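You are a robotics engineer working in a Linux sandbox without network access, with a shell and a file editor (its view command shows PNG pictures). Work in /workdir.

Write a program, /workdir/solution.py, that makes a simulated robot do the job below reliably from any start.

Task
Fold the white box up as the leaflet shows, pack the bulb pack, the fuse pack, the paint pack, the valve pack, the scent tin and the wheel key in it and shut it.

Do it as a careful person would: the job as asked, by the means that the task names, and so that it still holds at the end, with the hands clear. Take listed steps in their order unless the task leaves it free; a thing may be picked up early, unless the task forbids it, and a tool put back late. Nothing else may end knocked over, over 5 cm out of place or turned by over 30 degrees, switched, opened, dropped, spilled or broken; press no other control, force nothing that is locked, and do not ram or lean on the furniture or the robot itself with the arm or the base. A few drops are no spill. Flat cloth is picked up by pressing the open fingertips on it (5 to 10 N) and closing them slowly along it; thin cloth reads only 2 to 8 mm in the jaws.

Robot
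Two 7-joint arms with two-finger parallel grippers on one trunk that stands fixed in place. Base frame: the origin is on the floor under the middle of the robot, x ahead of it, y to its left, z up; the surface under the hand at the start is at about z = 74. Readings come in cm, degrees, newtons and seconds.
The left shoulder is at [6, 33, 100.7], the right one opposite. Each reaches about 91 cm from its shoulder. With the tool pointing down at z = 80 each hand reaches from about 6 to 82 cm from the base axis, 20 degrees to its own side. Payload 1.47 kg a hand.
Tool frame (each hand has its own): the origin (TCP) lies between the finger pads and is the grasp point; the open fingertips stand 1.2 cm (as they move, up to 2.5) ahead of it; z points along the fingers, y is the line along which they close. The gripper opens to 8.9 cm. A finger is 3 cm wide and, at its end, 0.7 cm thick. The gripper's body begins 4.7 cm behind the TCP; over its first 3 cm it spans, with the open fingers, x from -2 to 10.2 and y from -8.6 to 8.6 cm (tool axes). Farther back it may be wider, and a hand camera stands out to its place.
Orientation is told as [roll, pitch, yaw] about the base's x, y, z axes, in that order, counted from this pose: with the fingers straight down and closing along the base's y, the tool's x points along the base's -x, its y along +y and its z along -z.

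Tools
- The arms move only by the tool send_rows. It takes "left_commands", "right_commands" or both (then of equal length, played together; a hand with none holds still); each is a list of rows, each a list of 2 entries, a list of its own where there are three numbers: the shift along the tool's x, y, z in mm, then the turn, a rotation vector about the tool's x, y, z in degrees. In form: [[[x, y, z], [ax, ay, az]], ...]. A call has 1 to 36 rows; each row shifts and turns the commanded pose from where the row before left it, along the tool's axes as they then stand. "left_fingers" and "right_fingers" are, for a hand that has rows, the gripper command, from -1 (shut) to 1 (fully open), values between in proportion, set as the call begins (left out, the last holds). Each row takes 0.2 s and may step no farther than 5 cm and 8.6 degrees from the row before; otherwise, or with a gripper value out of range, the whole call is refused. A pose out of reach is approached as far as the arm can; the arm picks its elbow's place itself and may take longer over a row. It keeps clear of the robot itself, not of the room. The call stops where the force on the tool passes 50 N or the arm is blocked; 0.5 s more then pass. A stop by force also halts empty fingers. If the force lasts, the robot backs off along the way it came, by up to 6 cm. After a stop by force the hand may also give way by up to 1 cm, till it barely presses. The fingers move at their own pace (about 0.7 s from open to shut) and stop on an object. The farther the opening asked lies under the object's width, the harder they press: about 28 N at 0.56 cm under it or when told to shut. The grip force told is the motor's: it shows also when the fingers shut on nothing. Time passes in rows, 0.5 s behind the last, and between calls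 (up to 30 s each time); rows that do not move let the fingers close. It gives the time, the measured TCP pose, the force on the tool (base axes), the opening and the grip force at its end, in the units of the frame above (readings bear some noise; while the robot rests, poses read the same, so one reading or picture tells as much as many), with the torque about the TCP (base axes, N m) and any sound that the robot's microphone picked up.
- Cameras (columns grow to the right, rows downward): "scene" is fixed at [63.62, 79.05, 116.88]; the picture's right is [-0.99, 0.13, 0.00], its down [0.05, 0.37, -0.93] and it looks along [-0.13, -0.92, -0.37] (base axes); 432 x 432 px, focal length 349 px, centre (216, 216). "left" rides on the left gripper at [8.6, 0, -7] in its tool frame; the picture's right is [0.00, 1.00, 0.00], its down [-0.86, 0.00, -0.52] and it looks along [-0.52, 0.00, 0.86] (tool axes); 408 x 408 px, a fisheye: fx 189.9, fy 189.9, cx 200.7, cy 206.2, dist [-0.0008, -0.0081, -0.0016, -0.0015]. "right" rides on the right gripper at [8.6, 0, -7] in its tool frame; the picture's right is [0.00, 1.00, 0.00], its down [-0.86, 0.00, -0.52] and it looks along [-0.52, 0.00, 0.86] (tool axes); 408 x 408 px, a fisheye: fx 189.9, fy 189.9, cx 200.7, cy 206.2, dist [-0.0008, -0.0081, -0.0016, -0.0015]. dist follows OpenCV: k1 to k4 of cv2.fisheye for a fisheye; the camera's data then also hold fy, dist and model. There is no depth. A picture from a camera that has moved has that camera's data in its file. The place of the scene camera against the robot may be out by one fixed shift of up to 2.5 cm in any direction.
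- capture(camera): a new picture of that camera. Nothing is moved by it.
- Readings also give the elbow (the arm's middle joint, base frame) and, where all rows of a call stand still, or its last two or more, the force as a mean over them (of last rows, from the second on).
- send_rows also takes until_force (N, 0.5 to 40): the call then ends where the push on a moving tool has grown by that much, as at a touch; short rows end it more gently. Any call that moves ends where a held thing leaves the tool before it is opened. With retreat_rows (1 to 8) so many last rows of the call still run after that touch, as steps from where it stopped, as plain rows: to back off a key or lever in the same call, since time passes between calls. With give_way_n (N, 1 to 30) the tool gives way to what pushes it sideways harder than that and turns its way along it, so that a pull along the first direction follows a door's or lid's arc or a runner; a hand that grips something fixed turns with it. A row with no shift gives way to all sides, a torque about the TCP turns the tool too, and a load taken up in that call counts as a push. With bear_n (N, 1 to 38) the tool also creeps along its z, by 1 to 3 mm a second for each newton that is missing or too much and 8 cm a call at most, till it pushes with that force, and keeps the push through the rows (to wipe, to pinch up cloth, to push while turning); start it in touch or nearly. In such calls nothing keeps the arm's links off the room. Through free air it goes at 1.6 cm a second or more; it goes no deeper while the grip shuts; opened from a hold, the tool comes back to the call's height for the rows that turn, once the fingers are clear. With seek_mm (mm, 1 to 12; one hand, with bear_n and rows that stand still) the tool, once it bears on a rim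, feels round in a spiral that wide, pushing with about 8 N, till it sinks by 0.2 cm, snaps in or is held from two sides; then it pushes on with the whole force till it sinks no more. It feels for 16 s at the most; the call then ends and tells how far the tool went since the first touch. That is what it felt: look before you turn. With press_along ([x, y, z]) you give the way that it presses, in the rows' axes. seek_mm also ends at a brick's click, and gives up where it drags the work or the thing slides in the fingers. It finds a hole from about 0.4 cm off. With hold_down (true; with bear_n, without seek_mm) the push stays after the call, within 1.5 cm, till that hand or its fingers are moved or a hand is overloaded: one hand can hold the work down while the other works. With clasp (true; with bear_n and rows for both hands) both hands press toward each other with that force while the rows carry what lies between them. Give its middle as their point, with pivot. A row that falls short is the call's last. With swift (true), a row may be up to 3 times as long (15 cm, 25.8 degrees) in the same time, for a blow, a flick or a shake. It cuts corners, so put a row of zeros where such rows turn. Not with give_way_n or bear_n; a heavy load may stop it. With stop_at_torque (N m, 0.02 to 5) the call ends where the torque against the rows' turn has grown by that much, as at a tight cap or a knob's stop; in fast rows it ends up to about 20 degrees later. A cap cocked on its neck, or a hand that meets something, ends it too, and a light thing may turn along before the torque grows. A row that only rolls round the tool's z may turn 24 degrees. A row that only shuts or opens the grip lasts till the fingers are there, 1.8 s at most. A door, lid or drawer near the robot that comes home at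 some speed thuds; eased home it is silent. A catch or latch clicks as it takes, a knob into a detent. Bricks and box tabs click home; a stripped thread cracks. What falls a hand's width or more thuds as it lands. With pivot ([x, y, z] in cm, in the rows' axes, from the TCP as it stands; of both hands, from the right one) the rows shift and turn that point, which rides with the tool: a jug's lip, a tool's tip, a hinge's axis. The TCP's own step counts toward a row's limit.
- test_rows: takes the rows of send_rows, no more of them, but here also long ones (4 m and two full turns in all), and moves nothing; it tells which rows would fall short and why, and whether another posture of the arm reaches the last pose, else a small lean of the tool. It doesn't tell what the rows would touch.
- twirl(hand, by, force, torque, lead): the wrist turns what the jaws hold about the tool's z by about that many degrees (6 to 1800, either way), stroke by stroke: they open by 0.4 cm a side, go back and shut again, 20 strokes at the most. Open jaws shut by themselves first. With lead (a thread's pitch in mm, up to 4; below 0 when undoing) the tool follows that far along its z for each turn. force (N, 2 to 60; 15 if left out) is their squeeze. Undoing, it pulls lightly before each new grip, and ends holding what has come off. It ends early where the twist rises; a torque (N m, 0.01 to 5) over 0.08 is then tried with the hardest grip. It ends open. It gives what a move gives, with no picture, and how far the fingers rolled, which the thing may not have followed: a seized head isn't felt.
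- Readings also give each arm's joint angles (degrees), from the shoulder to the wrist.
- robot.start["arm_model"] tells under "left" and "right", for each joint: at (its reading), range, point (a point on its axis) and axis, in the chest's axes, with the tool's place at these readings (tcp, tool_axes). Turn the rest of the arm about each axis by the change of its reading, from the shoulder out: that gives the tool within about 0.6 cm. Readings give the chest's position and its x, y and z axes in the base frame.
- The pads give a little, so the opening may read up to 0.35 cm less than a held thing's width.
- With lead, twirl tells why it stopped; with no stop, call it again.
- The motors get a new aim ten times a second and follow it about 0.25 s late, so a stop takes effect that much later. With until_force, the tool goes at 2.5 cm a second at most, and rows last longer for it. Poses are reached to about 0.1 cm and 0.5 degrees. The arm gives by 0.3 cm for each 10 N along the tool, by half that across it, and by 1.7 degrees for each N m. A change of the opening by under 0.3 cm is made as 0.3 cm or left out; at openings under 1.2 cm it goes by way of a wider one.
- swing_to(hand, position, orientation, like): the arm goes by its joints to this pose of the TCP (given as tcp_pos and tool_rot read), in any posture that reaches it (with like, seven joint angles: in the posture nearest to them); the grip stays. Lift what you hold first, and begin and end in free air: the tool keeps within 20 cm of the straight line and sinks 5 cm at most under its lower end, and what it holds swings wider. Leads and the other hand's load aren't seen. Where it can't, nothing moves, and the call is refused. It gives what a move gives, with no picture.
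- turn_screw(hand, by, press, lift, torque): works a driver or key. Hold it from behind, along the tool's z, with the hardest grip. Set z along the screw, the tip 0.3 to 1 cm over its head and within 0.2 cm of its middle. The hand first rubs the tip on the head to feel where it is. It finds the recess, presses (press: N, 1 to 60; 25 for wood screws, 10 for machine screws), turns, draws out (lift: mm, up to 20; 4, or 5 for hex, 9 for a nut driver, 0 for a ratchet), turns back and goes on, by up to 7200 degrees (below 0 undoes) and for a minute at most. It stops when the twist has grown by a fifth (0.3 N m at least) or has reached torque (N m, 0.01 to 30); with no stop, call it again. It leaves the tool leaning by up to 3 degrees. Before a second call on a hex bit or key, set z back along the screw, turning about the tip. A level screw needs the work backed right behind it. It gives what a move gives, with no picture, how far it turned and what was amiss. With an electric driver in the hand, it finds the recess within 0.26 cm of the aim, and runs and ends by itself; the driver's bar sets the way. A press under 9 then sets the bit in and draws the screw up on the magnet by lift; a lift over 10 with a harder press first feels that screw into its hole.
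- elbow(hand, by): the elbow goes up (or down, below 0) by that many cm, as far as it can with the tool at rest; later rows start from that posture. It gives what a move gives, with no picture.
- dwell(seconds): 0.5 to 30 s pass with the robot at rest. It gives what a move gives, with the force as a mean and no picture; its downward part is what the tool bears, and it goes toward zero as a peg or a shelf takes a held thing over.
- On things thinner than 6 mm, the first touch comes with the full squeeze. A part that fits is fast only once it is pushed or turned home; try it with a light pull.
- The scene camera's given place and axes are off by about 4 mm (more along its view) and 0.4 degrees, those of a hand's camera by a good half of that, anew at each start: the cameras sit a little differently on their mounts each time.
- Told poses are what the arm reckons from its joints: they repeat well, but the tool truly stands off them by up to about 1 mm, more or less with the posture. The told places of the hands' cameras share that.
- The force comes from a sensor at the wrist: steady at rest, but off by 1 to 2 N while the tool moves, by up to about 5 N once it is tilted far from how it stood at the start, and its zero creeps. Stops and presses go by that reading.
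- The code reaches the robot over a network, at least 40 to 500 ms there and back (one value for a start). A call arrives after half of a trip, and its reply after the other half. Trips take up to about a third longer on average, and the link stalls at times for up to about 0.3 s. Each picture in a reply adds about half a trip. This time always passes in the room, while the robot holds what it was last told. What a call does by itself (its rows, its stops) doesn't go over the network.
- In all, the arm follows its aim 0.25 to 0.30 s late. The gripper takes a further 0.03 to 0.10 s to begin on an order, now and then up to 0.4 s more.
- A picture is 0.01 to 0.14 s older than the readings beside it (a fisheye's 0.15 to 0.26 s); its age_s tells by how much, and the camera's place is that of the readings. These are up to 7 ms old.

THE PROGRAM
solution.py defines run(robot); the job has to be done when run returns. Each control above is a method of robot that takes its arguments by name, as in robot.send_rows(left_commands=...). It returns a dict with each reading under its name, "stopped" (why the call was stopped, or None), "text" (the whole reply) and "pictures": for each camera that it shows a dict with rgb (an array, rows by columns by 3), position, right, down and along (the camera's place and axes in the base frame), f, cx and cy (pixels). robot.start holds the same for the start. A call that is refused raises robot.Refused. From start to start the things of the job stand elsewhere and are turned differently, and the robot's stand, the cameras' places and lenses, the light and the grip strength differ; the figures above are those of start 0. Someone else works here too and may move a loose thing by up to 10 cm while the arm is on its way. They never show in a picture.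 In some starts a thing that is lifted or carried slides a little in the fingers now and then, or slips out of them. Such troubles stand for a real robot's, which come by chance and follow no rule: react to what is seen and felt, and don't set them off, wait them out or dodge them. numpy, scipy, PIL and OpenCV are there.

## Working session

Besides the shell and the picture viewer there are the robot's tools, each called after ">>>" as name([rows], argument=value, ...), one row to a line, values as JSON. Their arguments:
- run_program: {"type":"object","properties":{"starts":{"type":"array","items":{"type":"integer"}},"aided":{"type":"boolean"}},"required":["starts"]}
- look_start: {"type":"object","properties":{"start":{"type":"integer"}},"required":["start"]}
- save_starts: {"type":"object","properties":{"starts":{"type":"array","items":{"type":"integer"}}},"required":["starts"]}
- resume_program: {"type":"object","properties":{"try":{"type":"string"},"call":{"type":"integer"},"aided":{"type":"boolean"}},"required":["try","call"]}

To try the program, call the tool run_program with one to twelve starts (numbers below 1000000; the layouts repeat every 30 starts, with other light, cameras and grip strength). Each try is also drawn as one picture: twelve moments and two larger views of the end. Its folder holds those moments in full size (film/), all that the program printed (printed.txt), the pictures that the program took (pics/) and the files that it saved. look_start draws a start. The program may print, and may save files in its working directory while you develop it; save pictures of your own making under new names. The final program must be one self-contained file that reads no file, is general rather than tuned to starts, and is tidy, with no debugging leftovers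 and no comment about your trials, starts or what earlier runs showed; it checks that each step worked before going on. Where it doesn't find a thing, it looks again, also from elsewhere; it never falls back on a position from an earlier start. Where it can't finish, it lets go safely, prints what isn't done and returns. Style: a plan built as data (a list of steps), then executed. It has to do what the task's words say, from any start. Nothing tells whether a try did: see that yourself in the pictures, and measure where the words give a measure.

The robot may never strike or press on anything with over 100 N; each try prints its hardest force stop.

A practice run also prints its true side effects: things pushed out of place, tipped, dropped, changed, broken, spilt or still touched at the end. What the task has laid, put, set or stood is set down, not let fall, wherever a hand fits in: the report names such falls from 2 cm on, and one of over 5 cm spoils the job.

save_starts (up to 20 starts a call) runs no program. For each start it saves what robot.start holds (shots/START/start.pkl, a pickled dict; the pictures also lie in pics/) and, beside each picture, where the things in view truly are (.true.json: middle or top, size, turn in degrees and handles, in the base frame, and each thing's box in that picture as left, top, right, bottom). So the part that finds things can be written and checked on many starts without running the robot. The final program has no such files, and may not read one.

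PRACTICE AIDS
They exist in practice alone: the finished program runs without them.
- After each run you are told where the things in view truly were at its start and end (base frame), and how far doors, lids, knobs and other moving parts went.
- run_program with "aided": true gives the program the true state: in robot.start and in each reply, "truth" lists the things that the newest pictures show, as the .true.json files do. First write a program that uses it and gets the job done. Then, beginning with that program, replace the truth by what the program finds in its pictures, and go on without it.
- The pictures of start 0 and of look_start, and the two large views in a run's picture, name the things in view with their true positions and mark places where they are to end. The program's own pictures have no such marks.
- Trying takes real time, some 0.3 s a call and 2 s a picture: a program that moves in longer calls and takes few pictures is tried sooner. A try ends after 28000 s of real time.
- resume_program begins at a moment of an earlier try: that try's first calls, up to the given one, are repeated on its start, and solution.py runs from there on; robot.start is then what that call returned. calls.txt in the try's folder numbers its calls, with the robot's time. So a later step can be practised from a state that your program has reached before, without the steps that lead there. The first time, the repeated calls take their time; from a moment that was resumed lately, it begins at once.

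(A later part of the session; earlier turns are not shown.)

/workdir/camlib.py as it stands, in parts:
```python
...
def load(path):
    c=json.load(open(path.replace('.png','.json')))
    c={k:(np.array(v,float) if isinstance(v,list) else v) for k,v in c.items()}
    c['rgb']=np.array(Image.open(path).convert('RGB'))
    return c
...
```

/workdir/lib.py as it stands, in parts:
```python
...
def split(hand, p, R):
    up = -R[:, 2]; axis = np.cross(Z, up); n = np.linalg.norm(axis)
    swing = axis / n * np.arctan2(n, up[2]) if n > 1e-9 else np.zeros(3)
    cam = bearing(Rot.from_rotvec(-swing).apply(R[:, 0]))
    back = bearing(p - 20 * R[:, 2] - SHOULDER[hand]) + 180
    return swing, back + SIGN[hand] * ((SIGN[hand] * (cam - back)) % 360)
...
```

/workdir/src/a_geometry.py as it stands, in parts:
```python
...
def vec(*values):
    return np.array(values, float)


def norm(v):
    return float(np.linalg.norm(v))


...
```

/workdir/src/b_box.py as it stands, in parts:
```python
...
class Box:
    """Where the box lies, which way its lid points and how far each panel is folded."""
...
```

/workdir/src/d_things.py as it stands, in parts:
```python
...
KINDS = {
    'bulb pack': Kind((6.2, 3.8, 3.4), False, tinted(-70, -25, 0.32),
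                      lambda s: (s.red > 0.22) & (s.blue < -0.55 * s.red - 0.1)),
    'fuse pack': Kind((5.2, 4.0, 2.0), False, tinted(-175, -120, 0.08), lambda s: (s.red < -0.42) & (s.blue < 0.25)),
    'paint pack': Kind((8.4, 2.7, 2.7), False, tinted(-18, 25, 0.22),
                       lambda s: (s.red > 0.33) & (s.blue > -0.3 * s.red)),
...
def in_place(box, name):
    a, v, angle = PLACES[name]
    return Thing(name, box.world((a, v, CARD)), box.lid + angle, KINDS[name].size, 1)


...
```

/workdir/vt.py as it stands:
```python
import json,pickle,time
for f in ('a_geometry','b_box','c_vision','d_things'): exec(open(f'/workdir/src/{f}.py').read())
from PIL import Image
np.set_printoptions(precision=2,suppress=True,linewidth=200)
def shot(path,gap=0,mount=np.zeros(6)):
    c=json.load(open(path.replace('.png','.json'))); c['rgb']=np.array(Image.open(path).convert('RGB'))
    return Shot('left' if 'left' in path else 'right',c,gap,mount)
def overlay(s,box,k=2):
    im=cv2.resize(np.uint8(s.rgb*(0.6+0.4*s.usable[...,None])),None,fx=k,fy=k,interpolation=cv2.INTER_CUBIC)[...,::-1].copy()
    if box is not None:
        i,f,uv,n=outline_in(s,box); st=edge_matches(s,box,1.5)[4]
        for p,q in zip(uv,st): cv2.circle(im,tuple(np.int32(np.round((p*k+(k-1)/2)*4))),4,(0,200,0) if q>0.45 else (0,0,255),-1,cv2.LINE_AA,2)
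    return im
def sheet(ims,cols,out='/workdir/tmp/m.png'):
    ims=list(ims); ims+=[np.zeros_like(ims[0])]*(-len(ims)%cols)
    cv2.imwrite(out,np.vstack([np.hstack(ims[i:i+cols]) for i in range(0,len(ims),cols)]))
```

>>> run_program(starts=[66,67,68,69,70,71,72,73,74,75,76,77], aided=true)

```text
start 66: the program ran to its end; ended at 1244 s after 545 calls; force stops 0; side effects: none; picture: runs/074_start66/film.png
truly, at the start (base frame, cm): white box middle [61.3, 2.9, 74.1], turned -23.0 degrees; bulb pack middle [68.7, -33.4, 75.7], turned -169.0 degrees; white box inside top [61.3, 3.1, 74.3], turned -23.0 degrees; fuse pack middle [49.6, -23.8, 75.0], turned 19.0 degrees; paint pack middle [54.1, -40.2, 75.3], turned 73.0 degrees; valve pack middle [65.2, 52.1, 75.1], turned -35.0 degrees; scent tin middle [71.4, 36.8, 75.3], turned 44.0 degrees; wheel key middle [48.5, 43.8, 75.8], turned -66.0 degrees; white box inner wall middle [55.0, -11.8, 74.1], turned to 0.0 degrees (shut 90.0, open 0.0); white box left front ear middle [45.5, -2.0, 74.1], turned to -0.0 degrees (shut 90.0, open 0.0); white box wall top middle [56.0, -9.3, 74.1], turned to -0.0 degrees (shut 90.0, open 0.0); white box left back ear middle [53.9, 17.5, 74.1], turned to 0.0 degrees (shut 90.0, open 0.0); white box front wall middle [57.1, -6.8, 74.1], turned to -0.0 degrees (shut 90.0, open 0.0); white box left side middle [49.7, 7.9, 74.1], turned to 0.0 degrees (shut 90.0, open 0.0); white box left lid wing middle [58.9, 26.7, 74.1], turned to 0.0 degrees (shut 90.0, open 0.0); white box right front ear middle [68.6, -11.9, 74.1], turned to -0.0 degrees (shut 90.0, open 0.0)
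truly, at the end (base frame, cm): white box inside top [52.7, -8.9, 74.3], turned 0.0 degrees; white box wall top middle [52.7, -17.0, 79.0], turned to 88.8 degrees (shut 90.0, open 0.0); white box front wall middle [52.7, -17.3, 76.6], turned to 89.4 degrees (shut 90.0, open 0.0); white box inner wall middle [52.7, -16.6, 76.6], turned to 90.4 degrees (shut 90.0, open 0.0); white box lid flap middle [52.7, -16.1, 76.3], turned to 84.7 degrees (shut 90.0, open 0.0); white box lid middle [52.7, -8.4, 78.6], turned to 94.9 degrees (shut 90.0, open 0.0); white box left side middle [42.5, -9.1, 76.6], turned to 89.7 degrees (shut 90.0, open 0.0); white box right lid wing middle [62.3, -8.7, 76.8], turned to 93.1 degrees (shut 90.0, open 0.0); white box right side middle [62.9, -9.1, 76.6], turned to 89.7 degrees (shut 90.0, open 0.0); white box back wall middle [52.7, -0.8, 76.6], turned to 87.5 degrees (shut 90.0, open 0.0)
truly, parts that move: white box inner wall turns from 90 (shut) to 0 (open) degrees: 0 at the start, 0 to 108.9 on the way, 90.4 at the end; white box left front ear turns from 90 (shut) to 0 (open) degrees: -0 at the start, -7.7 to 138.3 on the way, 89.6 at the end; white box wall top turns from 90 (shut) to 0 (open) degrees: -0 at the start, -0 to 98.4 on the way, 88.8 at the end; white box left back ear turns from 90 (shut) to 0 (open) degrees: 0 at the start, -7.7 to 142.8 on the way, 89.5 at the end; white box front wall turns from 90 (shut) to 0 (open) degrees: -0 at the start, -0 to 90.6 on the way, 89.4 at the end; white box left side turns from 90 (shut) to 0 (open) degrees: 0 at the start, 0 to 138 on the way, 89.7 at the end; white box left lid wing turns from 90 (shut) to 0 (open) degrees: 0 at the start, 0 to 149.8 on the way, 89.2 at the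 end; white box right front ear turns from 90 (shut) to 0 (open) degrees: -0 at the start, -11.2 to 138.6 on the way, 89.6 at the end
ALL DONE t=1243 troubles 0

start 67: the program ran to its end; ended at 1268 s after 591 calls; force stops 0; side effects: none; picture: runs/074_start67/film.png
truly, at the start (base frame, cm): white box middle [57.3, -21.2, 74.1], turned 0.0 degrees; bulb pack middle [42.4, -41.3, 75.7], turned -30.0 degrees; white box inside top [57.3, -21.0, 74.3], turned 0.0 degrees; fuse pack middle [70.6, -40.9, 75.0], turned 107.0 degrees; paint pack middle [81.1, -46.0, 75.3], turned -165.0 degrees; valve pack middle [69.5, 29.3, 75.1], turned -23.0 degrees; scent tin middle [51.7, 23.0, 75.3], turned 63.0 degrees; wheel key middle [42.0, 18.7, 75.8], turned 20.0 degrees; white box lid flap middle [57.3, 9.0, 74.1], turned to 0.0 degrees (shut 90.0, open 0.0); white box left lid wing middle [45.7, -0.3, 74.1], turned to 0.0 degrees (shut 90.0, open 0.0); white box lid middle [57.3, -0.6, 74.1], turned to 0.0 degrees (shut 90.0, open 0.0); white box left back ear middle [44.7, -10.7, 74.1], turned to 0.0 degrees (shut 90.0, open 0.0); white box back wall middle [57.3, -10.6, 74.1], turned to -0.0 degrees (shut 90.0, open 0.0); white box right lid wing middle [68.8, -0.3, 74.1], turned to 0.0 degrees (shut 90.0, open 0.0); white box right back ear middle [69.8, -10.7, 74.1], turned to 0.0 degrees (shut 90.0, open 0.0); white box left side middle [44.7, -21.2, 74.1], turned to 0.0 degrees (shut 90.0, open 0.0)
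truly, at the end (base frame, cm): white box inside top [47.8, -8.8, 74.3], turned 0.0 degrees; white box wall top middle [47.7, -16.8, 79.0], turned to 89.0 degrees (shut 90.0, open 0.0); white box front wall middle [47.7, -17.2, 76.6], turned to 89.4 degrees (shut 90.0, open 0.0); white box inner wall middle [47.7, -16.4, 76.6], turned to 90.2 degrees (shut 90.0, open 0.0); white box lid flap middle [47.7, -16.0, 76.3], turned to 84.7 degrees (shut 90.0, open 0.0); white box lid middle [47.8, -8.3, 78.6], turned to 94.9 degrees (shut 90.0, open 0.0); white box left side middle [37.6, -8.9, 76.6], turned to 89.7 degrees (shut 90.0, open 0.0); white box right lid wing middle [57.4, -8.5, 76.8], turned to 92.2 degrees (shut 90.0, open 0.0); white box right side middle [57.9, -9.0, 76.6], turned to 89.7 degrees (shut 90.0, open 0.0); white box back wall middle [47.8, -0.7, 76.6], turned to 87.5 degrees (shut 90.0, open 0.0)
truly, parts that move: white box lid flap turns from 90 (shut) to 0 (open) degrees: 0 at the start, 0 to 103.4 on the way, 84.7 at the end; white box left lid wing turns from 90 (shut) to 0 (open) degrees: 0 at the start, 0 to 150.2 on the way, 89.5 at the end; white box lid turns from 90 (shut) to 0 (open) degrees: 0 at the start, -1.5 to 94.9 on the way, 94.9 at the end; white box left back ear turns from 90 (shut) to 0 (open) degrees: 0 at the start, -7.1 to 143.1 on the way, 89.5 at the end; white box back wall turns from 90 (shut) to 0 (open) degrees: -0 at the start, -0.4 to 90.5 on the way, 87.5 at the end; white box right lid wing turns from 90 (shut) to 0 (open) degrees: 0 at the start, 0 to 155.1 on the way, 92.2 at the end; white box right back ear turns from 90 (shut) to 0 (open) degrees: 0 at the start, -6.1 to 140.5 on the way, 89.5 at the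 end; white box left side turns from 90 (shut) to 0 (open) degrees: 0 at the start, 0 to 138 on the way, 89.7 at the end
ALL DONE t=1267 troubles 3

start 68: the program ran to its end; ended at 1253 s after 556 calls; force stops 0; side effects: none; picture: runs/074_start68/film.png
truly, at the start (base frame, cm): white box middle [58.1, -1.5, 74.1], turned 2.0 degrees; bulb pack middle [64.9, -37.2, 75.7], turned 72.0 degrees; white box inside top [58.1, -1.3, 74.3], turned 2.0 degrees; fuse pack middle [79.7, -39.0, 75.0], turned 17.0 degrees; paint pack middle [74.9, -28.5, 75.3], turned 149.0 degrees; valve pack middle [82.7, 43.5, 75.1], turned 165.0 degrees; scent tin middle [59.6, 41.0, 75.3], turned -165.0 degrees; wheel key middle [53.2, 46.5, 75.8], turned 174.0 degrees
truly, at the end (base frame, cm): white box inside top [57.9, -8.8, 74.3], turned 0.0 degrees; white box wall top middle [57.9, -16.9, 79.0], turned to 88.5 degrees (shut 90.0, open 0.0); white box front wall middle [57.9, -17.2, 76.6], turned to 89.4 degrees (shut 90.0, open 0.0); white box inner wall middle [57.9, -16.5, 76.6], turned to 90.6 degrees (shut 90.0, open 0.0); white box left side middle [47.7, -9.0, 76.6], turned to 89.6 degrees (shut 90.0, open 0.0); white box lid flap middle [57.9, -16.0, 76.4], turned to 85.0 degrees (shut 90.0, open 0.0); white box lid middle [57.9, -8.3, 78.7], turned to 94.7 degrees (shut 90.0, open 0.0); white box back wall middle [57.9, -0.7, 76.6], turned to 87.5 degrees (shut 90.0, open 0.0); white box right lid wing middle [67.6, -8.6, 76.8], turned to 90.8 degrees (shut 90.0, open 0.0); white box right side middle [68.1, -9.0, 76.6], turned to 89.6 degrees (shut 90.0, open 0.0)
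truly, parts that move: white box left lid wing turns from 90 (shut) to 0 (open) degrees: 0 at the start, 0 to 150.3 on the way, 89.8 at the end; white box lid turns from 90 (shut) to 0 (open) degrees: 0 at the start, -1.5 to 94.7 on the way, 94.7 at the end; white box lid flap turns from 90 (shut) to 0 (open) degrees: 0 at the start, 0 to 103.9 on the way, 85 at the end; white box left back ear turns from 90 (shut) to 0 (open) degrees: 0 at the start, -6.9 to 142.2 on the way, 89.5 at the end; white box back wall turns from 90 (shut) to 0 (open) degrees: -0 at the start, -1.4 to 90.5 on the way, 87.5 at the end; white box right lid wing turns from 90 (shut) to 0 (open) degrees: 0 at the start, 0 to 152.4 on the way, 90.8 at the end; white box left side turns from 90 (shut) to 0 (open) degrees: 0 at the start, 0 to 137.9 on the way, 89.6 at the end; white box right back ear turns from 90 (shut) to 0 (open) degrees: 0 at the start, -7.2 to 143 on the way, 89.5 at the end
ALL DONE t=1253 troubles 2

start 69: the program ran to its end; ended at 1222 s after 597 calls; force stops 0; side effects: none; picture: runs/074_start69/film.png
truly, at the start (base frame, cm): white box middle [61.4, 8.6, 74.1], turned -11.0 degrees; bulb pack middle [63.4, -23.0, 75.7], turned -13.0 degrees; white box inside top [61.4, 8.7, 74.3], turned -11.0 degrees; fuse pack middle [50.6, -13.9, 75.0], turned -40.0 degrees; paint pack middle [50.7, -31.6, 75.3], turned 141.0 degrees; valve pack middle [46.2, 34.3, 75.1], turned -74.0 degrees; scent tin middle [69.0, 52.9, 75.3], turned -2.0 degrees; wheel key middle [54.8, 41.0, 75.8], turned 71.0 degrees; white box left front ear middle [47.0, 0.3, 74.1], turned to -0.0 degrees (shut 90.0, open 0.0); white box left back ear middle [51.0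, 21.2, 74.1], turned to 0.0 degrees (shut 90.0, open 0.0); white box inner wall middle [58.4, -7.2, 74.1], turned to 0.0 degrees (shut 90.0, open 0.0); white box left side middle [49.0, 10.9, 74.1], turned to 0.0 degrees (shut 90.0, open 0.0); white box wall top middle [58.9, -4.5, 74.1], turned to -0.0 degrees (shut 90.0, open 0.0); white box left lid wing middle [53.9, 31.3, 74.1], turned to 0.0 degrees (shut 90.0, open 0.0); white box front wall middle [59.4, -1.8, 74.1], turned to -0.0 degrees (shut 90.0, open 0.0); white box back wall middle [63.3, 19.0, 74.1], turned to -0.0 degrees (shut 90.0, open 0.0)
truly, at the end (base frame, cm): white box inside top [52.8, -8.9, 74.3], turned 0.0 degrees; white box wall top middle [52.8, -17.0, 79.0], turned to 87.6 degrees (shut 90.0, open 0.0); white box front wall middle [52.8, -17.3, 76.6], turned to 89.4 degrees (shut 90.0, open 0.0); white box inner wall middle [52.8, -16.6, 76.6], turned to 91.5 degrees (shut 90.0, open 0.0); white box lid flap middle [52.8, -16.2, 76.3], turned to 87.7 degrees (shut 90.0, open 0.0); white box lid middle [52.8, -8.6, 78.6], turned to 92.5 degrees (shut 90.0, open 0.0); white box left side middle [42.7, -9.1, 76.6], turned to 89.4 degrees (shut 90.0, open 0.0); white box right lid wing middle [62.4, -8.9, 76.8], turned to 93.6 degrees (shut 90.0, open 0.0); white box right side middle [63.0, -9.1, 76.6], turned to 89.4 degrees (shut 90.0, open 0.0); white box back wall middle [52.9, -0.9, 76.6], turned to 90.0 degrees (shut 90.0, open 0.0)
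truly, parts that move: white box left front ear turns from 90 (shut) to 0 (open) degrees: -0 at the start, -8.9 to 139.3 on the way, 89.6 at the end; white box left back ear turns from 90 (shut) to 0 (open) degrees: 0 at the start, -8.9 to 144.6 on the way, 89.6 at the end; white box inner wall turns from 90 (shut) to 0 (open) degrees: 0 at the start, 0 to 108.8 on the way, 91.5 at the end; white box left side turns from 90 (shut) to 0 (open) degrees: 0 at the start, 0 to 138.8 on the way, 89.4 at the end; white box wall top turns from 90 (shut) to 0 (open) degrees: -0 at the start, -0 to 98.5 on the way, 87.6 at the end; white box left lid wing turns from 90 (shut) to 0 (open) degrees: 0 at the start, 0 to 150.6 on the way, 90 at the end; white box front wall turns from 90 (shut) to 0 (open) degrees: -0 at the start, -0 to 91.5 on the way, 89.4 at the end; white box back wall turns from 90 (shut) to 0 (open) degrees: -0 at the start, -0 to 90.6 on the way, 90 at the end
ALL DONE t=1222 troubles 1

start 70: the program ran to its end; ended at 1100 s after 514 calls; force stops 0; side effects: none; picture: runs/074_start70/film.png
truly, at the start (base frame, cm): white box middle [56.3, -14.6, 74.1], turned -23.0 degrees; bulb pack middle [69.8, -34.7, 75.7], turned -73.0 degrees; white box inside top [56.4, -14.5, 74.3], turned -23.0 degrees; fuse pack middle [51.5, -41.6, 75.0], turned 131.0 degrees; paint pack middle [69.7, -43.1, 75.3], turned -24.0 degrees; valve pack middle [53.5, 29.4, 75.1], turned -110.0 degrees; scent tin middle [62.0, 37.1, 75.3], turned -103.0 degrees; wheel key middle [69.0, 36.2, 75.8], turned -168.0 degrees; white box left lid wing middle [54.0, 9.2, 74.1], turned to 0.0 degrees (shut 90.0, open 0.0); white box left back ear middle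 [49.0, 0.0, 74.1], turned to 0.0 degrees (shut 90.0, open 0.0); white box lid middle [64.5, 4.3, 74.1], turned to 0.0 degrees (shut 90.0, open 0.0); white box left side middle [44.8, -9.6, 74.1], turned to 0.0 degrees (shut 90.0, open 0.0); white box lid flap middle [68.3, 13.1, 74.1], turned to 0.0 degrees (shut 90.0, open 0.0); white box back wall middle [60.5, -4.9, 74.1], turned to -0.0 degrees (shut 90.0, open 0.0); white box left front ear middle [40.5, -19.5, 74.1], turned to -0.0 degrees (shut 90.0, open 0.0)
truly, at the end (base frame, cm): white box inside top [47.8, -8.7, 74.3], turned 0.0 degrees; white box wall top middle [47.8, -16.7, 79.0], turned to 87.4 degrees (shut 90.0, open 0.0); white box front wall middle [47.8, -17.1, 76.6], turned to 89.4 degrees (shut 90.0, open 0.0); white box inner wall middle [47.8, -16.4, 76.6], turned to 91.7 degrees (shut 90.0, open 0.0); white box lid flap middle [47.8, -15.9, 76.4], turned to 85.0 degrees (shut 90.0, open 0.0); white box lid middle [47.8, -8.2, 78.7], turned to 94.6 degrees (shut 90.0, open 0.0); white box left side middle [37.6, -8.8, 76.6], turned to 89.6 degrees (shut 90.0, open 0.0); white box right lid wing middle [57.4, -8.5, 76.8], turned to 92.8 degrees (shut 90.0, open 0.0); white box right side middle [58.0, -8.9, 76.6], turned to 89.6 degrees (shut 90.0, open 0.0); white box back wall middle [47.8, -0.6, 76.6], turned to 87.5 degrees (shut 90.0, open 0.0)
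truly, parts that move: white box left lid wing turns from 90 (shut) to 0 (open) degrees: 0 at the start, 0 to 150.1 on the way, 89.6 at the end; white box left back ear turns from 90 (shut) to 0 (open) degrees: 0 at the start, -4.3 to 144.2 on the way, 89.5 at the end; white box lid turns from 90 (shut) to 0 (open) degrees: 0 at the start, -1.5 to 94.6 on the way, 94.6 at the end; white box left side turns from 90 (shut) to 0 (open) degrees: 0 at the start, 0 to 136.5 on the way, 89.6 at the end; white box lid flap turns from 90 (shut) to 0 (open) degrees: 0 at the start, 0 to 104.1 on the way, 85 at the end; white box back wall turns from 90 (shut) to 0 (open) degrees: -0 at the start, -0.9 to 90.5 on the way, 87.5 at the end; white box left front ear turns from 90 (shut) to 0 (open) degrees: -0 at the start, -4.4 to 138.1 on the way, 89.6 at the end; white box front wall turns from 90 (shut) to 0 (open) degrees: -0 at the start, -0 to 91.1 on the way, 89.4 at the end
ALL DONE t=1100 troubles 0

start 71: the program ran to its end; ended at 1189 s after 607 calls; force stops 0; side effects: none; picture: runs/074_start71/film.png
truly, at the start (base frame, cm): white box middle [60.2, -0.9, 74.1], turned 6.0 degrees; bulb pack middle [51.4, -27.2, 75.7], turned 108.0 degrees; white box inside top [60.1, -0.7, 74.3], turned 6.0 degrees; fuse pack middle [63.1, -29.7, 75.0], turned 114.0 degrees; paint pack middle [60.0, -39.5, 75.3], turned -68.0 degrees; valve pack middle [80.9, 16.1, 75.1], turned -5.0 degrees; scent tin middle [55.6, 43.9, 75.3], turned 16.0 degrees; wheel key middle [62.5, 33.3, 75.8], turned 139.0 degrees; white box left lid wing middle [46.4, 18.7, 74.1], turned to 0.0 degrees (shut 90.0, open 0.0); white box left back ear middle [46.6,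 8.2, 74.1], turned to 0.0 degrees (shut 90.0, open 0.0); white box lid middle [58.0, 19.6, 74.1], turned to 0.0 degrees (shut 90.0, open 0.0); white box left front ear middle [48.8, -12.9, 74.1], turned to -0.0 degrees (shut 90.0, open 0.0); white box back wall middle [59.0, 9.6, 74.1], turned to -0.0 degrees (shut 90.0, open 0.0); white box left side middle [47.7, -2.2, 74.1], turned to 0.0 degrees (shut 90.0, open 0.0); white box lid flap middle [56.9, 29.2, 74.1], turned to 0.0 degrees (shut 90.0, open 0.0); white box wall top middle [61.6, -14.1, 74.1], turned to -0.0 degrees (shut 90.0, open 0.0)
truly, at the end (base frame, cm): white box inside top [52.8, -8.9, 74.3], turned 0.0 degrees; white box wall top middle [52.9, -16.9, 79.0], turned to 88.7 degrees (shut 90.0, open 0.0); white box front wall middle [52.9, -17.2, 76.6], turned to 89.4 degrees (shut 90.0, open 0.0); white box inner wall middle [52.9, -16.5, 76.6], turned to 90.5 degrees (shut 90.0, open 0.0); white box lid flap middle [52.9, -16.1, 76.4], turned to 87.6 degrees (shut 90.0, open 0.0); white box lid middle [52.8, -8.5, 78.7], turned to 92.5 degrees (shut 90.0, open 0.0); white box left side middle [42.7, -9.0, 76.6], turned to 89.4 degrees (shut 90.0, open 0.0); white box right lid wing middle [62.4, -8.7, 76.8], turned to 93.3 degrees (shut 90.0, open 0.0); white box right side middle [63.0, -9.0, 76.6], turned to 89.4 degrees (shut 90.0, open 0.0); white box back wall middle [52.8, -0.8, 76.6], turned to 89.7 degrees (shut 90.0, open 0.0)
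truly, parts that move: white box left lid wing turns from 90 (shut) to 0 (open) degrees: 0 at the start, 0 to 150.1 on the way, 89.6 at the end; white box left back ear turns from 90 (shut) to 0 (open) degrees: 0 at the start, -5.8 to 146.1 on the way, 89.6 at the end; white box lid turns from 90 (shut) to 0 (open) degrees: 0 at the start, -1.5 to 92.5 on the way, 92.5 at the end; white box left front ear turns from 90 (shut) to 0 (open) degrees: -0 at the start, -5.9 to 139.9 on the way, 89.6 at the end; white box back wall turns from 90 (shut) to 0 (open) degrees: -0 at the start, -1.5 to 90.5 on the way, 89.7 at the end; white box left side turns from 90 (shut) to 0 (open) degrees: 0 at the start, 0 to 137.3 on the way, 89.4 at the end; white box lid flap turns from 90 (shut) to 0 (open) degrees: 0 at the start, 0 to 108.1 on the way, 87.6 at the end; white box wall top turns from 90 (shut) to 0 (open) degrees: -0 at the start, -0 to 98.2 on the way, 88.7 at the end
ALL DONE t=1189 troubles 1

start 72: the program ran to its end; ended at 1250 s after 555 calls; force stops 0; side effects: none; picture: runs/074_start72/film.png
truly, at the start (base frame, cm): white box middle [54.6, -20.2, 74.1], turned -1.0 degrees; bulb pack middle [68.9, -48.5, 75.7], turned 161.0 degrees; white box inside top [54.6, -20.0, 74.3], turned -1.0 degrees; fuse pack middle [39.7, -35.8, 75.0], turned -21.0 degrees; paint pack middle [50.3, -49.8, 75.3], turned -133.0 degrees; valve pack middle [57.1, 32.7, 75.1], turned -6.0 degrees; scent tin middle [47.6, 25.5, 75.3], turned -92.0 degrees; wheel key middle [73.0, 25.9, 75.8], turned 160.0 degrees; white box left lid wing middle [43.5, 1.0, 74.1], turned to 0.0 degrees (shut 90.0, open 0.0); white box lid flap middle [55.2,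 10.0, 74.1], turned to 0.0 degrees (shut 90.0, open 0.0); white box lid middle [55.0, 0.4, 74.1], turned to 0.0 degrees (shut 90.0, open 0.0); white box left front ear middle [41.9, -30.7, 74.1], turned to -0.0 degrees (shut 90.0, open 0.0); white box front wall middle [54.4, -30.8, 74.1], turned to -0.0 degrees (shut 90.0, open 0.0); white box wall top middle [54.4, -33.5, 74.1], turned to -0.0 degrees (shut 90.0, open 0.0); white box inner wall middle [54.3, -36.2, 74.1], turned to 0.0 degrees (shut 90.0, open 0.0); white box left back ear middle [42.3, -9.4, 74.1], turned to 0.0 degrees (shut 90.0, open 0.0)
truly, at the end (base frame, cm): white box inside top [47.8, -8.9, 74.3], turned 0.0 degrees; white box wall top middle [47.8, -16.9, 79.0], turned to 89.8 degrees (shut 90.0, open 0.0); white box front wall middle [47.8, -17.3, 76.6], turned to 89.4 degrees (shut 90.0, open 0.0); white box inner wall middle [47.8, -16.5, 76.6], turned to 89.3 degrees (shut 90.0, open 0.0); white box lid flap middle [47.8, -16.1, 76.4], turned to 84.9 degrees (shut 90.0, open 0.0); white box lid middle [47.8, -8.4, 78.6], turned to 94.7 degrees (shut 90.0, open 0.0); white box left side middle [37.6, -9.0, 76.6], turned to 89.6 degrees (shut 90.0, open 0.0); white box right lid wing middle [57.4, -8.6, 76.8], turned to 92.2 degrees (shut 90.0, open 0.0); white box right side middle [58.0, -9.1, 76.6], turned to 89.6 degrees (shut 90.0, open 0.0); white box back wall middle [47.8, -0.8, 76.6], turned to 87.5 degrees (shut 90.0, open 0.0)
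truly, parts that move: white box left lid wing turns from 90 (shut) to 0 (open) degrees: 0 at the start, 0 to 150.4 on the way, 89.6 at the end; white box lid flap turns from 90 (shut) to 0 (open) degrees: 0 at the start, 0 to 103.1 on the way, 84.9 at the end; white box lid turns from 90 (shut) to 0 (open) degrees: 0 at the start, -1.6 to 94.7 on the way, 94.7 at the end; white box left front ear turns from 90 (shut) to 0 (open) degrees: -0 at the start, -7.2 to 141.7 on the way, 89.6 at the end; white box front wall turns from 90 (shut) to 0 (open) degrees: -0 at the start, -0 to 90.9 on the way, 89.4 at the end; white box wall top turns from 90 (shut) to 0 (open) degrees: -0 at the start, -0 to 98.3 on the way, 89.8 at the end; white box inner wall turns from 90 (shut) to 0 (open) degrees: 0 at the start, 0 to 109.2 on the way, 89.3 at the end; white box left back ear turns from 90 (shut) to 0 (open) degrees: 0 at the start, -7.2 to 143.9 on the way, 90.6 at the end
ALL DONE t=1250 troubles 2

start 73: the program ran to its end; ended at 1176 s after 541 calls; force stops 0; side effects: none; picture: runs/074_start73/film.png
truly, at the start (base frame, cm): white box middle [55.5, 11.2, 74.1], turned 176.0 degrees; bulb pack middle [71.2, -18.9, 75.7], turned 177.0 degrees; white box inside top [55.5, 11.0, 74.3], turned 176.0 degrees; fuse pack middle [83.4, -21.2, 75.0], turned -175.0 degrees; paint pack middle [48.2, -31.2, 75.3], turned -44.0 degrees; valve pack middle [58.7, 35.9, 75.1], turned -88.0 degrees; scent tin middle [72.0, 50.0, 75.3], turned 171.0 degrees; wheel key middle [67.6, 43.7, 75.8], turned 179.0 degrees
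truly, at the end (base frame, cm): white box inside top [47.8, 8.9, 74.3], turned -180.0 degrees; white box wall top middle [47.7, 17.0, 79.0], turned to 89.5 degrees (shut 90.0, open 0.0); white box front wall middle [47.7, 17.3, 76.6], turned to 89.4 degrees (shut 90.0, open 0.0); white box inner wall middle [47.7, 16.6, 76.6], turned to 89.7 degrees (shut 90.0, open 0.0); white box lid flap middle [47.7, 16.1, 76.6], turned to 85.9 degrees (shut 90.0, open 0.0); white box lid middle [47.8, 8.4, 78.8], turned to 93.8 degrees (shut 90.0, open 0.0); white box right lid wing middle [38.1, 8.6, 76.9], turned to 89.7 degrees (shut 90.0, open 0.0); white box right side middle [37.6, 9.0, 76.6], turned to 89.4 degrees (shut 90.0, open 0.0); white box left lid wing middle [57.4, 8.7, 76.9], turned to 91.9 degrees (shut 90.0, open 0.0); white box left side middle [57.9, 9.2, 76.6], turned to 89.4 degrees (shut 90.0, open 0.0); white box back wall middle [47.8, 0.8, 76.6], turned to 87.5 degrees (shut 90.0, open 0.0)
truly, parts that move: white box right front ear turns from 90 (shut) to 0 (open) degrees: -0 at the start, -7 to 137 on the way, 89.6 at the end; white box front wall turns from 90 (shut) to 0 (open) degrees: -0 at the start, -0 to 90.6 on the way, 89.4 at the end; white box right side turns from 90 (shut) to 0 (open) degrees: 0 at the start, 0 to 137.9 on the way, 89.4 at the end; white box wall top turns from 90 (shut) to 0 (open) degrees: -0 at the start, -0 to 97.7 on the way, 89.5 at the end; white box inner wall turns from 90 (shut) to 0 (open) degrees: 0 at the start, 0 to 109.2 on the way, 89.7 at the end; white box right back ear turns from 90 (shut) to 0 (open) degrees: 0 at the start, -7 to 144.4 on the way, 89.4 at the end; white box left front ear turns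 from 90 (shut) to 0 (open) degrees: -0 at the start, -6.3 to 137 on the way, 89.6 at the end; white box back wall turns from 90 (shut) to 0 (open) degrees: -0 at the start, -0 to 90.5 on the way, 87.5 at the end
ALL DONE t=1176 troubles 0

start 74: the program ran to its end; ended at 1211 s after 566 calls; force stops 0; side effects: none; picture: runs/074_start74/film.png
truly, at the start (base frame, cm): white box middle [50.1, 5.3, 74.1], turned 178.0 degrees; bulb pack middle [66.3, -34.0, 75.7], turned -81.0 degrees; white box inside top [50.1, 5.1, 74.3], turned 178.0 degrees; fuse pack middle [52.0, -43.1, 75.0], turned -97.0 degrees; paint pack middle [40.9, -45.3, 75.3], turned 106.0 degrees; valve pack middle [43.5, 29.8, 75.1], turned -173.0 degrees; scent tin middle [57.1, 46.4, 75.3], turned 168.0 degrees; wheel key middle [37.7, 37.2, 75.8], turned -81.0 degrees; white box inner wall middle [50.6, 21.3, 74.1], turned to 0.0 degrees (shut 90.0, open 0.0); white box right lid wing middle [38.0, -15.3, 74.1], turned to 0.0 degrees (shut 90.0, open 0.0); white box wall top middle [50.5, 18.6, 74.1], turned to -0.0 degrees (shut 90.0, open 0.0); white box lid middle [49.5, -15.4, 74.1], turned to 0.0 degrees (shut 90.0, open 0.0); white box front wall middle [50.4, 15.8, 74.1], turned to -0.0 degrees (shut 90.0, open 0.0); white box lid flap middle [49.2, -25.0, 74.1], turned to 0.0 degrees (shut 90.0, open 0.0); white box right front ear middle [37.9, 16.4, 74.1], turned to -0.0 degrees (shut 90.0, open 0.0); white box right back ear middle [37.3, -4.9, 74.1], turned to 0.0 degrees (shut 90.0, open 0.0)
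truly, at the end (base frame, cm): white box middle [42.9, 9.1, 74.1], turned -179.0 degrees; white box inside top [42.9, 9.0, 74.3], turned -179.0 degrees; white box wall top middle [42.9, 17.0, 79.0], turned to 89.1 degrees (shut 90.0, open 0.0); white box front wall middle [42.9, 17.3, 76.6], turned to 89.4 degrees (shut 90.0, open 0.0); white box inner wall middle [42.9, 16.6, 76.6], turned to 90.1 degrees (shut 90.0, open 0.0); white box lid flap middle [42.9, 16.2, 76.5], turned to 85.3 degrees (shut 90.0, open 0.0); white box lid middle [42.9, 8.4, 78.7], turned to 94.4 degrees (shut 90.0, open 0.0); white box left lid wing middle [52.5, 8.8, 76.8], turned to 93.2 degrees (shut 90.0, open 0.0); white box left side middle [53.1, 9.2, 76.6], turned to 89.5 degrees (shut 90.0, open 0.0); white box right lid wing middle [33.2, 8.6, 76.8], turned to 89.6 degrees (shut 90.0, open 0.0); white box right side middle [32.8, 9.0, 76.6], turned to 89.5 degrees (shut 90.0, open 0.0); white box back wall middle [43.0, 0.9, 76.6], turned to 87.5 degrees (shut 90.0, open 0.0); leaflet middle [82.0, 7.0, 87.3], turned -81.0 degrees
truly, parts that move: white box inner wall turns from 90 (shut) to 0 (open) degrees: 0 at the start, 0 to 108.7 on the way, 90.1 at the end; white box right lid wing turns from 90 (shut) to 0 (open) degrees: 0 at the start, 0 to 150.6 on the way, 89.6 at the end; white box wall top turns from 90 (shut) to 0 (open) degrees: -0 at the start, -0 to 98.3 on the way, 89.1 at the end; white box lid turns from 90 (shut) to 0 (open) degrees: 0 at the start, -1.6 to 94.4 on the way, 94.4 at the end; white box front wall turns from 90 (shut) to 0 (open) degrees: -0 at the start, -0 to 90.6 on the way, 89.4 at the end; white box lid flap turns from 90 (shut) to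 0 (open) degrees: 0 at the start, 0 to 105.5 on the way, 85.3 at the end; white box right front ear turns from 90 (shut) to 0 (open) degrees: -0 at the start, -9.1 to 137.5 on the way, 89.6 at the end; white box right back ear turns from 90 (shut) to 0 (open) degrees: 0 at the start, -9 to 144.2 on the way, 89.4 at the end
ALL DONE t=1211 troubles 2

start 75: the program ran to its end; ended at 1293 s after 585 calls; force stops 1, the hardest at 50 N; side effects: none; picture: runs/074_start75/film.png
truly, at the start (base frame, cm): white box middle [63.9, 3.3, 74.1], turned 179.0 degrees; bulb pack middle [83.0, -29.4, 75.7], turned -169.0 degrees; white box inside top [63.9, 3.1, 74.3], turned 179.0 degrees; fuse pack middle [51.0, -31.9, 75.0], turned -83.0 degrees; paint pack middle [59.6, -36.9, 75.3], turned -168.0 degrees; valve pack middle [63.5, 40.6, 75.1], turned -142.0 degrees; scent tin middle [72.2, 27.7, 75.3], turned -174.0 degrees; wheel key middle [54.7, 27.9, 75.8], turned -10.0 degrees; white box right lid wing middle [51.9, -17.4, 74.1], turned to 0.0 degrees (shut 90.0, open 0.0); white box right back ear middle [51.1, -7.0, 74.1], turned to 0.0 degrees (shut 90.0, open 0.0); white box right side middle [51.3, 3.5, 74.1], turned to 0.0 degrees (shut 90.0, open 0.0); white box lid middle [63.5, -17.3, 74.1], turned to 0.0 degrees (shut 90.0, open 0.0); white box back wall middle [63.7, -7.3, 74.1], turned to -0.0 degrees (shut 90.0, open 0.0); white box lid flap middle [63.3, -26.9, 74.1], turned to 0.0 degrees (shut 90.0, open 0.0); white box right front ear middle [51.5, 14.3, 74.1], turned to -0.0 degrees (shut 90.0, open 0.0); white box left lid wing middle [75.0, -17.8, 74.1], turned to 0.0 degrees (shut 90.0, open 0.0)
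truly, at the end (base frame, cm): white box inside top [52.9, 8.9, 74.3], turned -180.0 degrees; white box wall top middle [52.8, 16.9, 79.0], turned to 89.3 degrees (shut 90.0, open 0.0); white box front wall middle [52.8, 17.3, 76.6], turned to 89.4 degrees (shut 90.0, open 0.0); white box inner wall middle [52.8, 16.6, 76.6], turned to 89.8 degrees (shut 90.0, open 0.0); white box lid flap middle [52.8, 16.1, 76.4], turned to 85.0 degrees (shut 90.0, open 0.0); white box lid middle [52.9, 8.4, 78.6], turned to 94.7 degrees (shut 90.0, open 0.0); white box right side middle [42.7, 9.0, 76.6], turned to 89.6 degrees (shut 90.0, open 0.0); white box left lid wing middle [62.5, 8.7, 76.8], turned to 92.0 degrees (shut 90.0, open 0.0); white box left side middle [63.0, 9.1, 76.6], turned to 89.6 degrees (shut 90.0, open 0.0); white box back wall middle [52.9, 0.8, 76.6], turned to 87.5 degrees (shut 90.0, open 0.0)
truly, parts that move: white box right lid wing turns from 90 (shut) to 0 (open) degrees: 0 at the start, 0 to 150.4 on the way, 89.7 at the end; white box right back ear turns from 90 (shut) to 0 (open) degrees: 0 at the start, -7.9 to 143.6 on the way, 89.4 at the end; white box right side turns from 90 (shut) to 0 (open) degrees: 0 at the start, 0 to 138.3 on the way, 89.6 at the end; white box lid turns from 90 (shut) to 0 (open) degrees: 0 at the start, -1.5 to 94.7 on the way, 94.7 at the end; white box back wall turns from 90 (shut) to 0 (open) degrees: -0 at the start, -0.4 to 90.5 on the way, 87.5 at the end; white box lid flap turns from 90 (shut) to 0 (open) degrees: 0 at the start, 0 to 103.8 on the way, 85 at the end; white box right front ear turns from 90 (shut) to 0 (open) degrees: -0 at the start, -7.9 to 139.8 on the way, 89.6 at the end; white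 box left lid wing turns from 90 (shut) to 0 (open) degrees: 0 at the start, 0 to 154.8 on the way, 92 at the end
ALL DONE t=1293 troubles 3

start 76: the program ran to its end; ended at 1238 s after 600 calls; force stops 0; side effects: none; picture: runs/074_start76/film.png
truly, at the start (base frame, cm): white box middle [58.8, -12.9, 74.1], turned 12.0 degrees; bulb pack middle [63.2, -35.1, 75.7], turned 16.0 degrees; white box inside top [58.7, -12.7, 74.3], turned 12.0 degrees; fuse pack middle [74.3, -44.7, 75.0], turned 177.0 degrees; paint pack middle [56.5, -44.4, 75.3], turned 34.0 degrees; valve pack middle [87.4, 27.3, 75.1], turned -169.0 degrees; scent tin middle [49.2, 30.4, 75.3], turned 9.0 degrees; wheel key middle [50.4, 23.0, 75.8], turned 88.0 degrees; white box left lid wing middle [43.3, 5.3, 74.1], turned to 0.0 degrees (shut 90.0, open 0.0); white box lid flap middle [52.7, 16.7, 74.1], turned to 0.0 degrees (shut 90.0, open 0.0); white box lid middle [54.6, 7.3, 74.1], turned to 0.0 degrees (shut 90.0, open 0.0); white box left back ear middle [44.4, -5.1, 74.1], turned to 0.0 degrees (shut 90.0, open 0.0); white box back wall middle [56.7, -2.5, 74.1], turned to -0.0 degrees (shut 90.0, open 0.0); white box right lid wing middle [65.9, 9.9, 74.1], turned to 0.0 degrees (shut 90.0, open 0.0); white box right back ear middle [69.0, -0.1, 74.1], turned to 0.0 degrees (shut 90.0, open 0.0); white box left side middle [46.5, -15.4, 74.1], turned to 0.0 degrees (shut 90.0, open 0.0)
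truly, at the end (base frame, cm): white box inside top [52.9, -8.7, 74.3], turned 0.0 degrees; white box wall top middle [52.9, -16.7, 79.0], turned to 88.5 degrees (shut 90.0, open 0.0); white box front wall middle [52.9, -17.0, 76.6], turned to 89.4 degrees (shut 90.0, open 0.0); white box inner wall middle [52.9, -16.3, 76.6], turned to 90.6 degrees (shut 90.0, open 0.0); white box lid flap middle [52.9, -15.9, 76.3], turned to 84.7 degrees (shut 90.0, open 0.0); white box lid middle [52.9, -8.1, 78.6], turned to 94.9 degrees (shut 90.0, open 0.0); white box left side middle [42.7, -8.9, 76.6], turned to 89.7 degrees (shut 90.0, open 0.0); white box right lid wing middle [62.5, -8.3, 76.8], turned to 91.9 degrees (shut 90.0, open 0.0); white box right side middle [63.0, -8.8, 76.6], turned to 89.7 degrees (shut 90.0, open 0.0); white box back wall middle [52.8, -0.6, 76.6], turned to 87.5 degrees (shut 90.0, open 0.0)
truly, parts that move: white box left lid wing turns from 90 (shut) to 0 (open) degrees: 0 at the start, 0 to 150.3 on the way, 89.4 at the end; white box lid flap turns from 90 (shut) to 0 (open) degrees: 0 at the start, 0 to 104.8 on the way, 84.7 at the end; white box lid turns from 90 (shut) to 0 (open) degrees: 0 at the start, -1.7 to 94.9 on the way, 94.9 at the end; white box left back ear turns from 90 (shut) to 0 (open) degrees: 0 at the start, -7.9 to 142.9 on the way, 89.4 at the end; white box back wall turns from 90 (shut) to 0 (open) degrees: -0 at the start, -0 to 90.5 on the way, 87.5 at the end; white box right lid wing turns from 90 (shut) to 0 (open) degrees: 0 at the start, 0 to 155.1 on the way, 91.9 at the end; white box right back ear turns from 90 (shut) to 0 (open) degrees: 0 at the start, -6.6 to 143.1 on the way, 89.4 at the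 end; white box left side turns from 90 (shut) to 0 (open) degrees: 0 at the start, 0 to 138.3 on the way, 89.7 at the end
ALL DONE t=1238 troubles 1

start 77: the program ran to its end; ended at 1142 s after 544 calls; force stops 0; side effects: none; picture: runs/074_start77/film.png
truly, at the start (base frame, cm): white box middle [57.1, -9.1, 74.1], turned 31.0 degrees; bulb pack middle [53.9, -38.1, 75.7], turned -122.0 degrees; white box inside top [57.0, -9.0, 74.3], turned 31.0 degrees; fuse pack middle [45.3, -31.7, 75.0], turned 96.0 degrees; paint pack middle [69.3, -34.8, 75.3], turned -9.0 degrees; valve pack middle [56.6, 30.2, 75.1], turned -1.0 degrees; scent tin middle [40.8, 29.9, 75.3], turned -3.0 degrees; wheel key middle [66.6, 34.1, 75.8], turned 120.0 degrees; white box left front ear middle [51.8, -24.8, 74.1], turned to -0.0 degrees (shut 90.0, open 0.0); white box left side middle [46.3, -15.5, 74.1], turned to 0.0 degrees (shut 90.0, open 0.0); white box front wall middle [62.5, -18.2, 74.1], turned to -0.0 degrees (shut 90.0, open 0.0); white box wall top middle [63.9, -20.6, 74.1], turned to -0.0 degrees (shut 90.0, open 0.0); white box inner wall middle [65.3, -22.9, 74.1], turned to -0.0 degrees (shut 90.0, open 0.0); white box left back ear middle [41.0, -6.5, 74.1], turned to 0.0 degrees (shut 90.0, open 0.0); white box back wall middle [51.7, 0.0, 74.1], turned to -0.0 degrees (shut 90.0, open 0.0); white box left lid wing middle [36.5, 3.0, 74.1], turned to 0.0 degrees (shut 90.0, open 0.0)
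truly, at the end (base frame, cm): white box inside top [47.9, -8.8, 74.3], turned 0.0 degrees; white box wall top middle [47.8, -16.8, 79.0], turned to 89.0 degrees (shut 90.0, open 0.0); white box front wall middle [47.8, -17.1, 76.6], turned to 89.4 degrees (shut 90.0, open 0.0); white box inner wall middle [47.8, -16.4, 76.6], turned to 90.1 degrees (shut 90.0, open 0.0); white box lid flap middle [47.8, -16.0, 76.4], turned to 85.0 degrees (shut 90.0, open 0.0); white box lid middle [47.9, -8.2, 78.6], turned to 94.7 degrees (shut 90.0, open 0.0); white box left side middle [37.7, -8.9, 76.6], turned to 89.6 degrees (shut 90.0, open 0.0); white box right lid wing middle [57.6, -8.5, 76.8], turned to 89.6 degrees (shut 90.0, open 0.0); white box right side middle [58.0, -9.0, 76.6], turned to 89.6 degrees (shut 90.0, open 0.0); white box back wall middle [47.9, -0.7, 76.6], turned to 87.5 degrees (shut 90.0, open 0.0)
truly, parts that move: white box left front ear turns from 90 (shut) to 0 (open) degrees: -0 at the start, -8.2 to 139.7 on the way, 89.6 at the end; white box left side turns from 90 (shut) to 0 (open) degrees: 0 at the start, 0 to 138.4 on the way, 89.6 at the end; white box front wall turns from 90 (shut) to 0 (open) degrees: -0 at the start, -0 to 91.1 on the way, 89.4 at the end; white box wall top turns from 90 (shut) to 0 (open) degrees: -0 at the start, -0 to 98.4 on the way, 89 at the end; white box inner wall turns from 90 (shut) to 0 (open) degrees: -0 at the start, -0 to 109.2 on the way, 90.1 at the end; white box left back ear turns from 90 (shut) to 0 (open) degrees: 0 at the start, -8.2 to 140 on the way, 89.5 at the end; white box back wall turns from 90 (shut) to 0 (open) degrees: -0 at the start, -0 to 90.5 on the way, 87.5 at the end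; white box left lid wing turns from 90 (shut) to 0 (open) degrees: 0 at the start, 0 to 150.3 on the way, 89.4 at the end
ALL DONE t=1142 troubles 0
```

```bash
cd /workdir; cat > tmp/tr.py <<'EOF'
import glob,sys,pickle,re,numpy as np
exec(open('/workdir/vt.py').read())
for a in sys.argv[1:]:
  for d in sorted(glob.glob('/workdir/runs/'+a+'*')):
    L=open(d+'/log.txt').read().split('\n'); D=pickle.load(open(d+'/dev.pkl','rb')); out=[]; st=''
    for l in L:
        if l.startswith('---'):
            st=l[4:]
            if not l.endswith('#0') and 'lay the' not in l and 'make room' not in l: out.append('RETRY '+st)
        if 'TROUBLE' in l: out.append(st.split()[0]+':'+l.split('at ',1)[1][:60])
    lk=[k for k in D['looks'] if k['step']==21]
    s=''
    if lk:
        k=lk[-1]; b=Box(*k['after'])
        s='off %.1f'%max(norm(vec(*k['T'][n]['centre'])[:2]-in_place(b,n).foot[:2]) for n in KINDS)
    print(d[-7:],s,' | '.join(out))
EOF
python tmp/tr.py 074 072; grep -B6 -A6 'the arm was stopped' runs/074_start75/log.txt | sed 's/ ## .*//' | cut -c1-330
```

```text
start66 off 0.3 
start67 off 0.2 1:19: a thing slipped out of the fingers | 1:43: the scent tin is not in the grip | 1:58: the scent tin is not where it was
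start68 off 0.3 1:32: a thing slipped out of the fingers | 18:428: a thing slipped out of the fingers | RETRY 18 pack the paint pack #1
start69 off 0.3 19:506: a thing slipped out of the fingers | RETRY 19 pack the valve pack #1
start70 off 0.3 
start71 off 0.4 16:444: the fingers met something at the bulb pack | RETRY 16 pack the bulb pack #1
start72 off 0.4 17:418: the fuse pack is not in the grip | RETRY 17 pack the fuse pack #1 | 17:434: a thing slipped out of the fingers | RETRY 17 pack the fuse pack #2
start73 off 0.3 
start74 off 0.4 1:21: the valve pack is not in the grip | 20:485: a thing slipped out of the fingers | RETRY 20 pack the scent tin #1
start75 off 0.3 11:276: the arm was stopped: stopped in row 2 (right hand): the | RETRY 11 start the far wing #1 | 16:417: a thing slipped out of the fingers | RETRY 16 pack the bulb pack #1 | 16:439: a thing slipped out of the fingers | RETRY 16 pack the bulb pack #2
start76 off 0.3 19:506: a thing slipped out of the fingers | RETRY 19 pack the valve pack #1
start77 off 0.3 
start55 off 0.3 16:400: the bulb pack is not in the grip | RETRY 16 pack the bulb pack #1
start56 off 0.3 21:497: the wheel key is not in the grip | RETRY 21 pack the wheel key #1
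start57 off 0.4 19:474: a thing slipped out of the fingers | RETRY 19 pack the valve pack #1
start58 off 0.5 1:18: a thing slipped out of the fingers | 21:468: a thing slipped out of the fingers | RETRY 21 find the box and the things #1 | RETRY 21 find the box and the things #2 | RETRY 21 find the box and the things #3 | RETRY 21 pack the wheel key #1 | 21:569: a thing slipped out of the fingers | RETRY 21 find the box and the things #1 | RETRY 21 find the box and the things #2 | RETRY 21 pack the wheel key #2
start59 off 0.2 
start60 off 0.3 19:504: a thing slipped out of the fingers | RETRY 19 pack the valve pack #1
start61 off 0.8 21:475: a thing slipped out of the fingers | RETRY 21 pack the wheel key #1
start62 off 0.4 19:466: a thing slipped out of the fingers | RETRY 19 pack the valve pack #1 | 19:489: a thing slipped out of the fingers | RETRY 19 pack the valve pack #2 | 20:529: a thing slipped out of the fingers | RETRY 20 pack the scent tin #1
start63  14:385: the box seems to have been moved | RETRY 14 raise the back wall #1 | 15:413: the fingers did not pass the front wall | RETRY 15 pull the box onto the table #1 | 15:420: the fingers did not pass the front wall | RETRY 15 pull the box onto the table #2 | 15:427: the fingers did not pass the front wall | RETRY 15 pull the box onto the table #3 | 15:434: the fingers did not pass the front wall
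start64 off 0.3 18:431: a thing slipped out of the fingers | RETRY 18 pack the paint pack #1
start65 off 0.2 14:419: the box seems to have been moved | RETRY 14 raise the back wall #1
start83 off 0.2 
[10 c273 t577] lock the front wall ag0.80 (6.2 8.1 270.0) WT=90/91 IW=90/88 fS=90/89 nBE=85/84
--- 11 start the far wing #0
274 t=581 l* p[30.75, -11.88, 90.54] F[0.0, 0.5, 0.2] g0.0/21.0 | r p[42.69, -18.69, 100.0] F[-0.9, 0.4, -0.2] g0.0/20.9 
275 t=584 l p[30.79, -11.84, 90.56] F[-0.1, 0.4, -0.1] g0.0/20.6 | r* p[59.35, -13.95, 82.94] F[-1.2, 0.7, 0.0] g0.0/21.5 
276 t=588 l p[30.79, -11.84, 90.56] F[-0.1, 0.5, 0.0] g0.0/20.3 | r* p[59.26, -13.9, 76.72] F[-1.2, 0.6, 0.0] g0.0/21.3 stopped in row 2 (right hand): the force on the tool passed its limit at 50 N (the readings are from after the stop); the commanded pose is now the measured one
  !! 276 stopped in row 2 (right hand): the force on the tool passed its limit at 50 N (the readings are from after the stop); the commanded pose is now the measured one
  TROUBLE at 276: the arm was stopped: stopped in row 2 (right hand): the force on the tool passed its limit at 50 N (the readings are from after the stop); the commanded pose is now the measured one
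277 t=588 l* p[30.79, -11.84, 90.56] F[-0.1, 0.5, 0.0] g0.0/20.3 | r p[59.28, -13.9, 76.71] F[-1.5, 0.6, 0.2] g0.0/19.8 
278 t=590 l p[30.8, -11.84, 90.55] F[-0.1, 0.6, 0.0] g0.0/20.2 | r* p[59.45, -13.91, 87.98] F[-1.0, 0.4, -0.8] g0.0/21.5 
279 t=593 l* p[41.74, 10.11, 91.03] F[0.1, 0.1, -0.1] g0.0/20.4 | r* p[42.9, -18.89, 99.97] F[-1.2, 0.9, -0.3] g0.0/21.2 
280 capture {'camera': 'left'}
281 capture {'camera': 'right'}
[11 c281 t593] start the far wing ag0.79 (6.2 8.1 270.0) 
```

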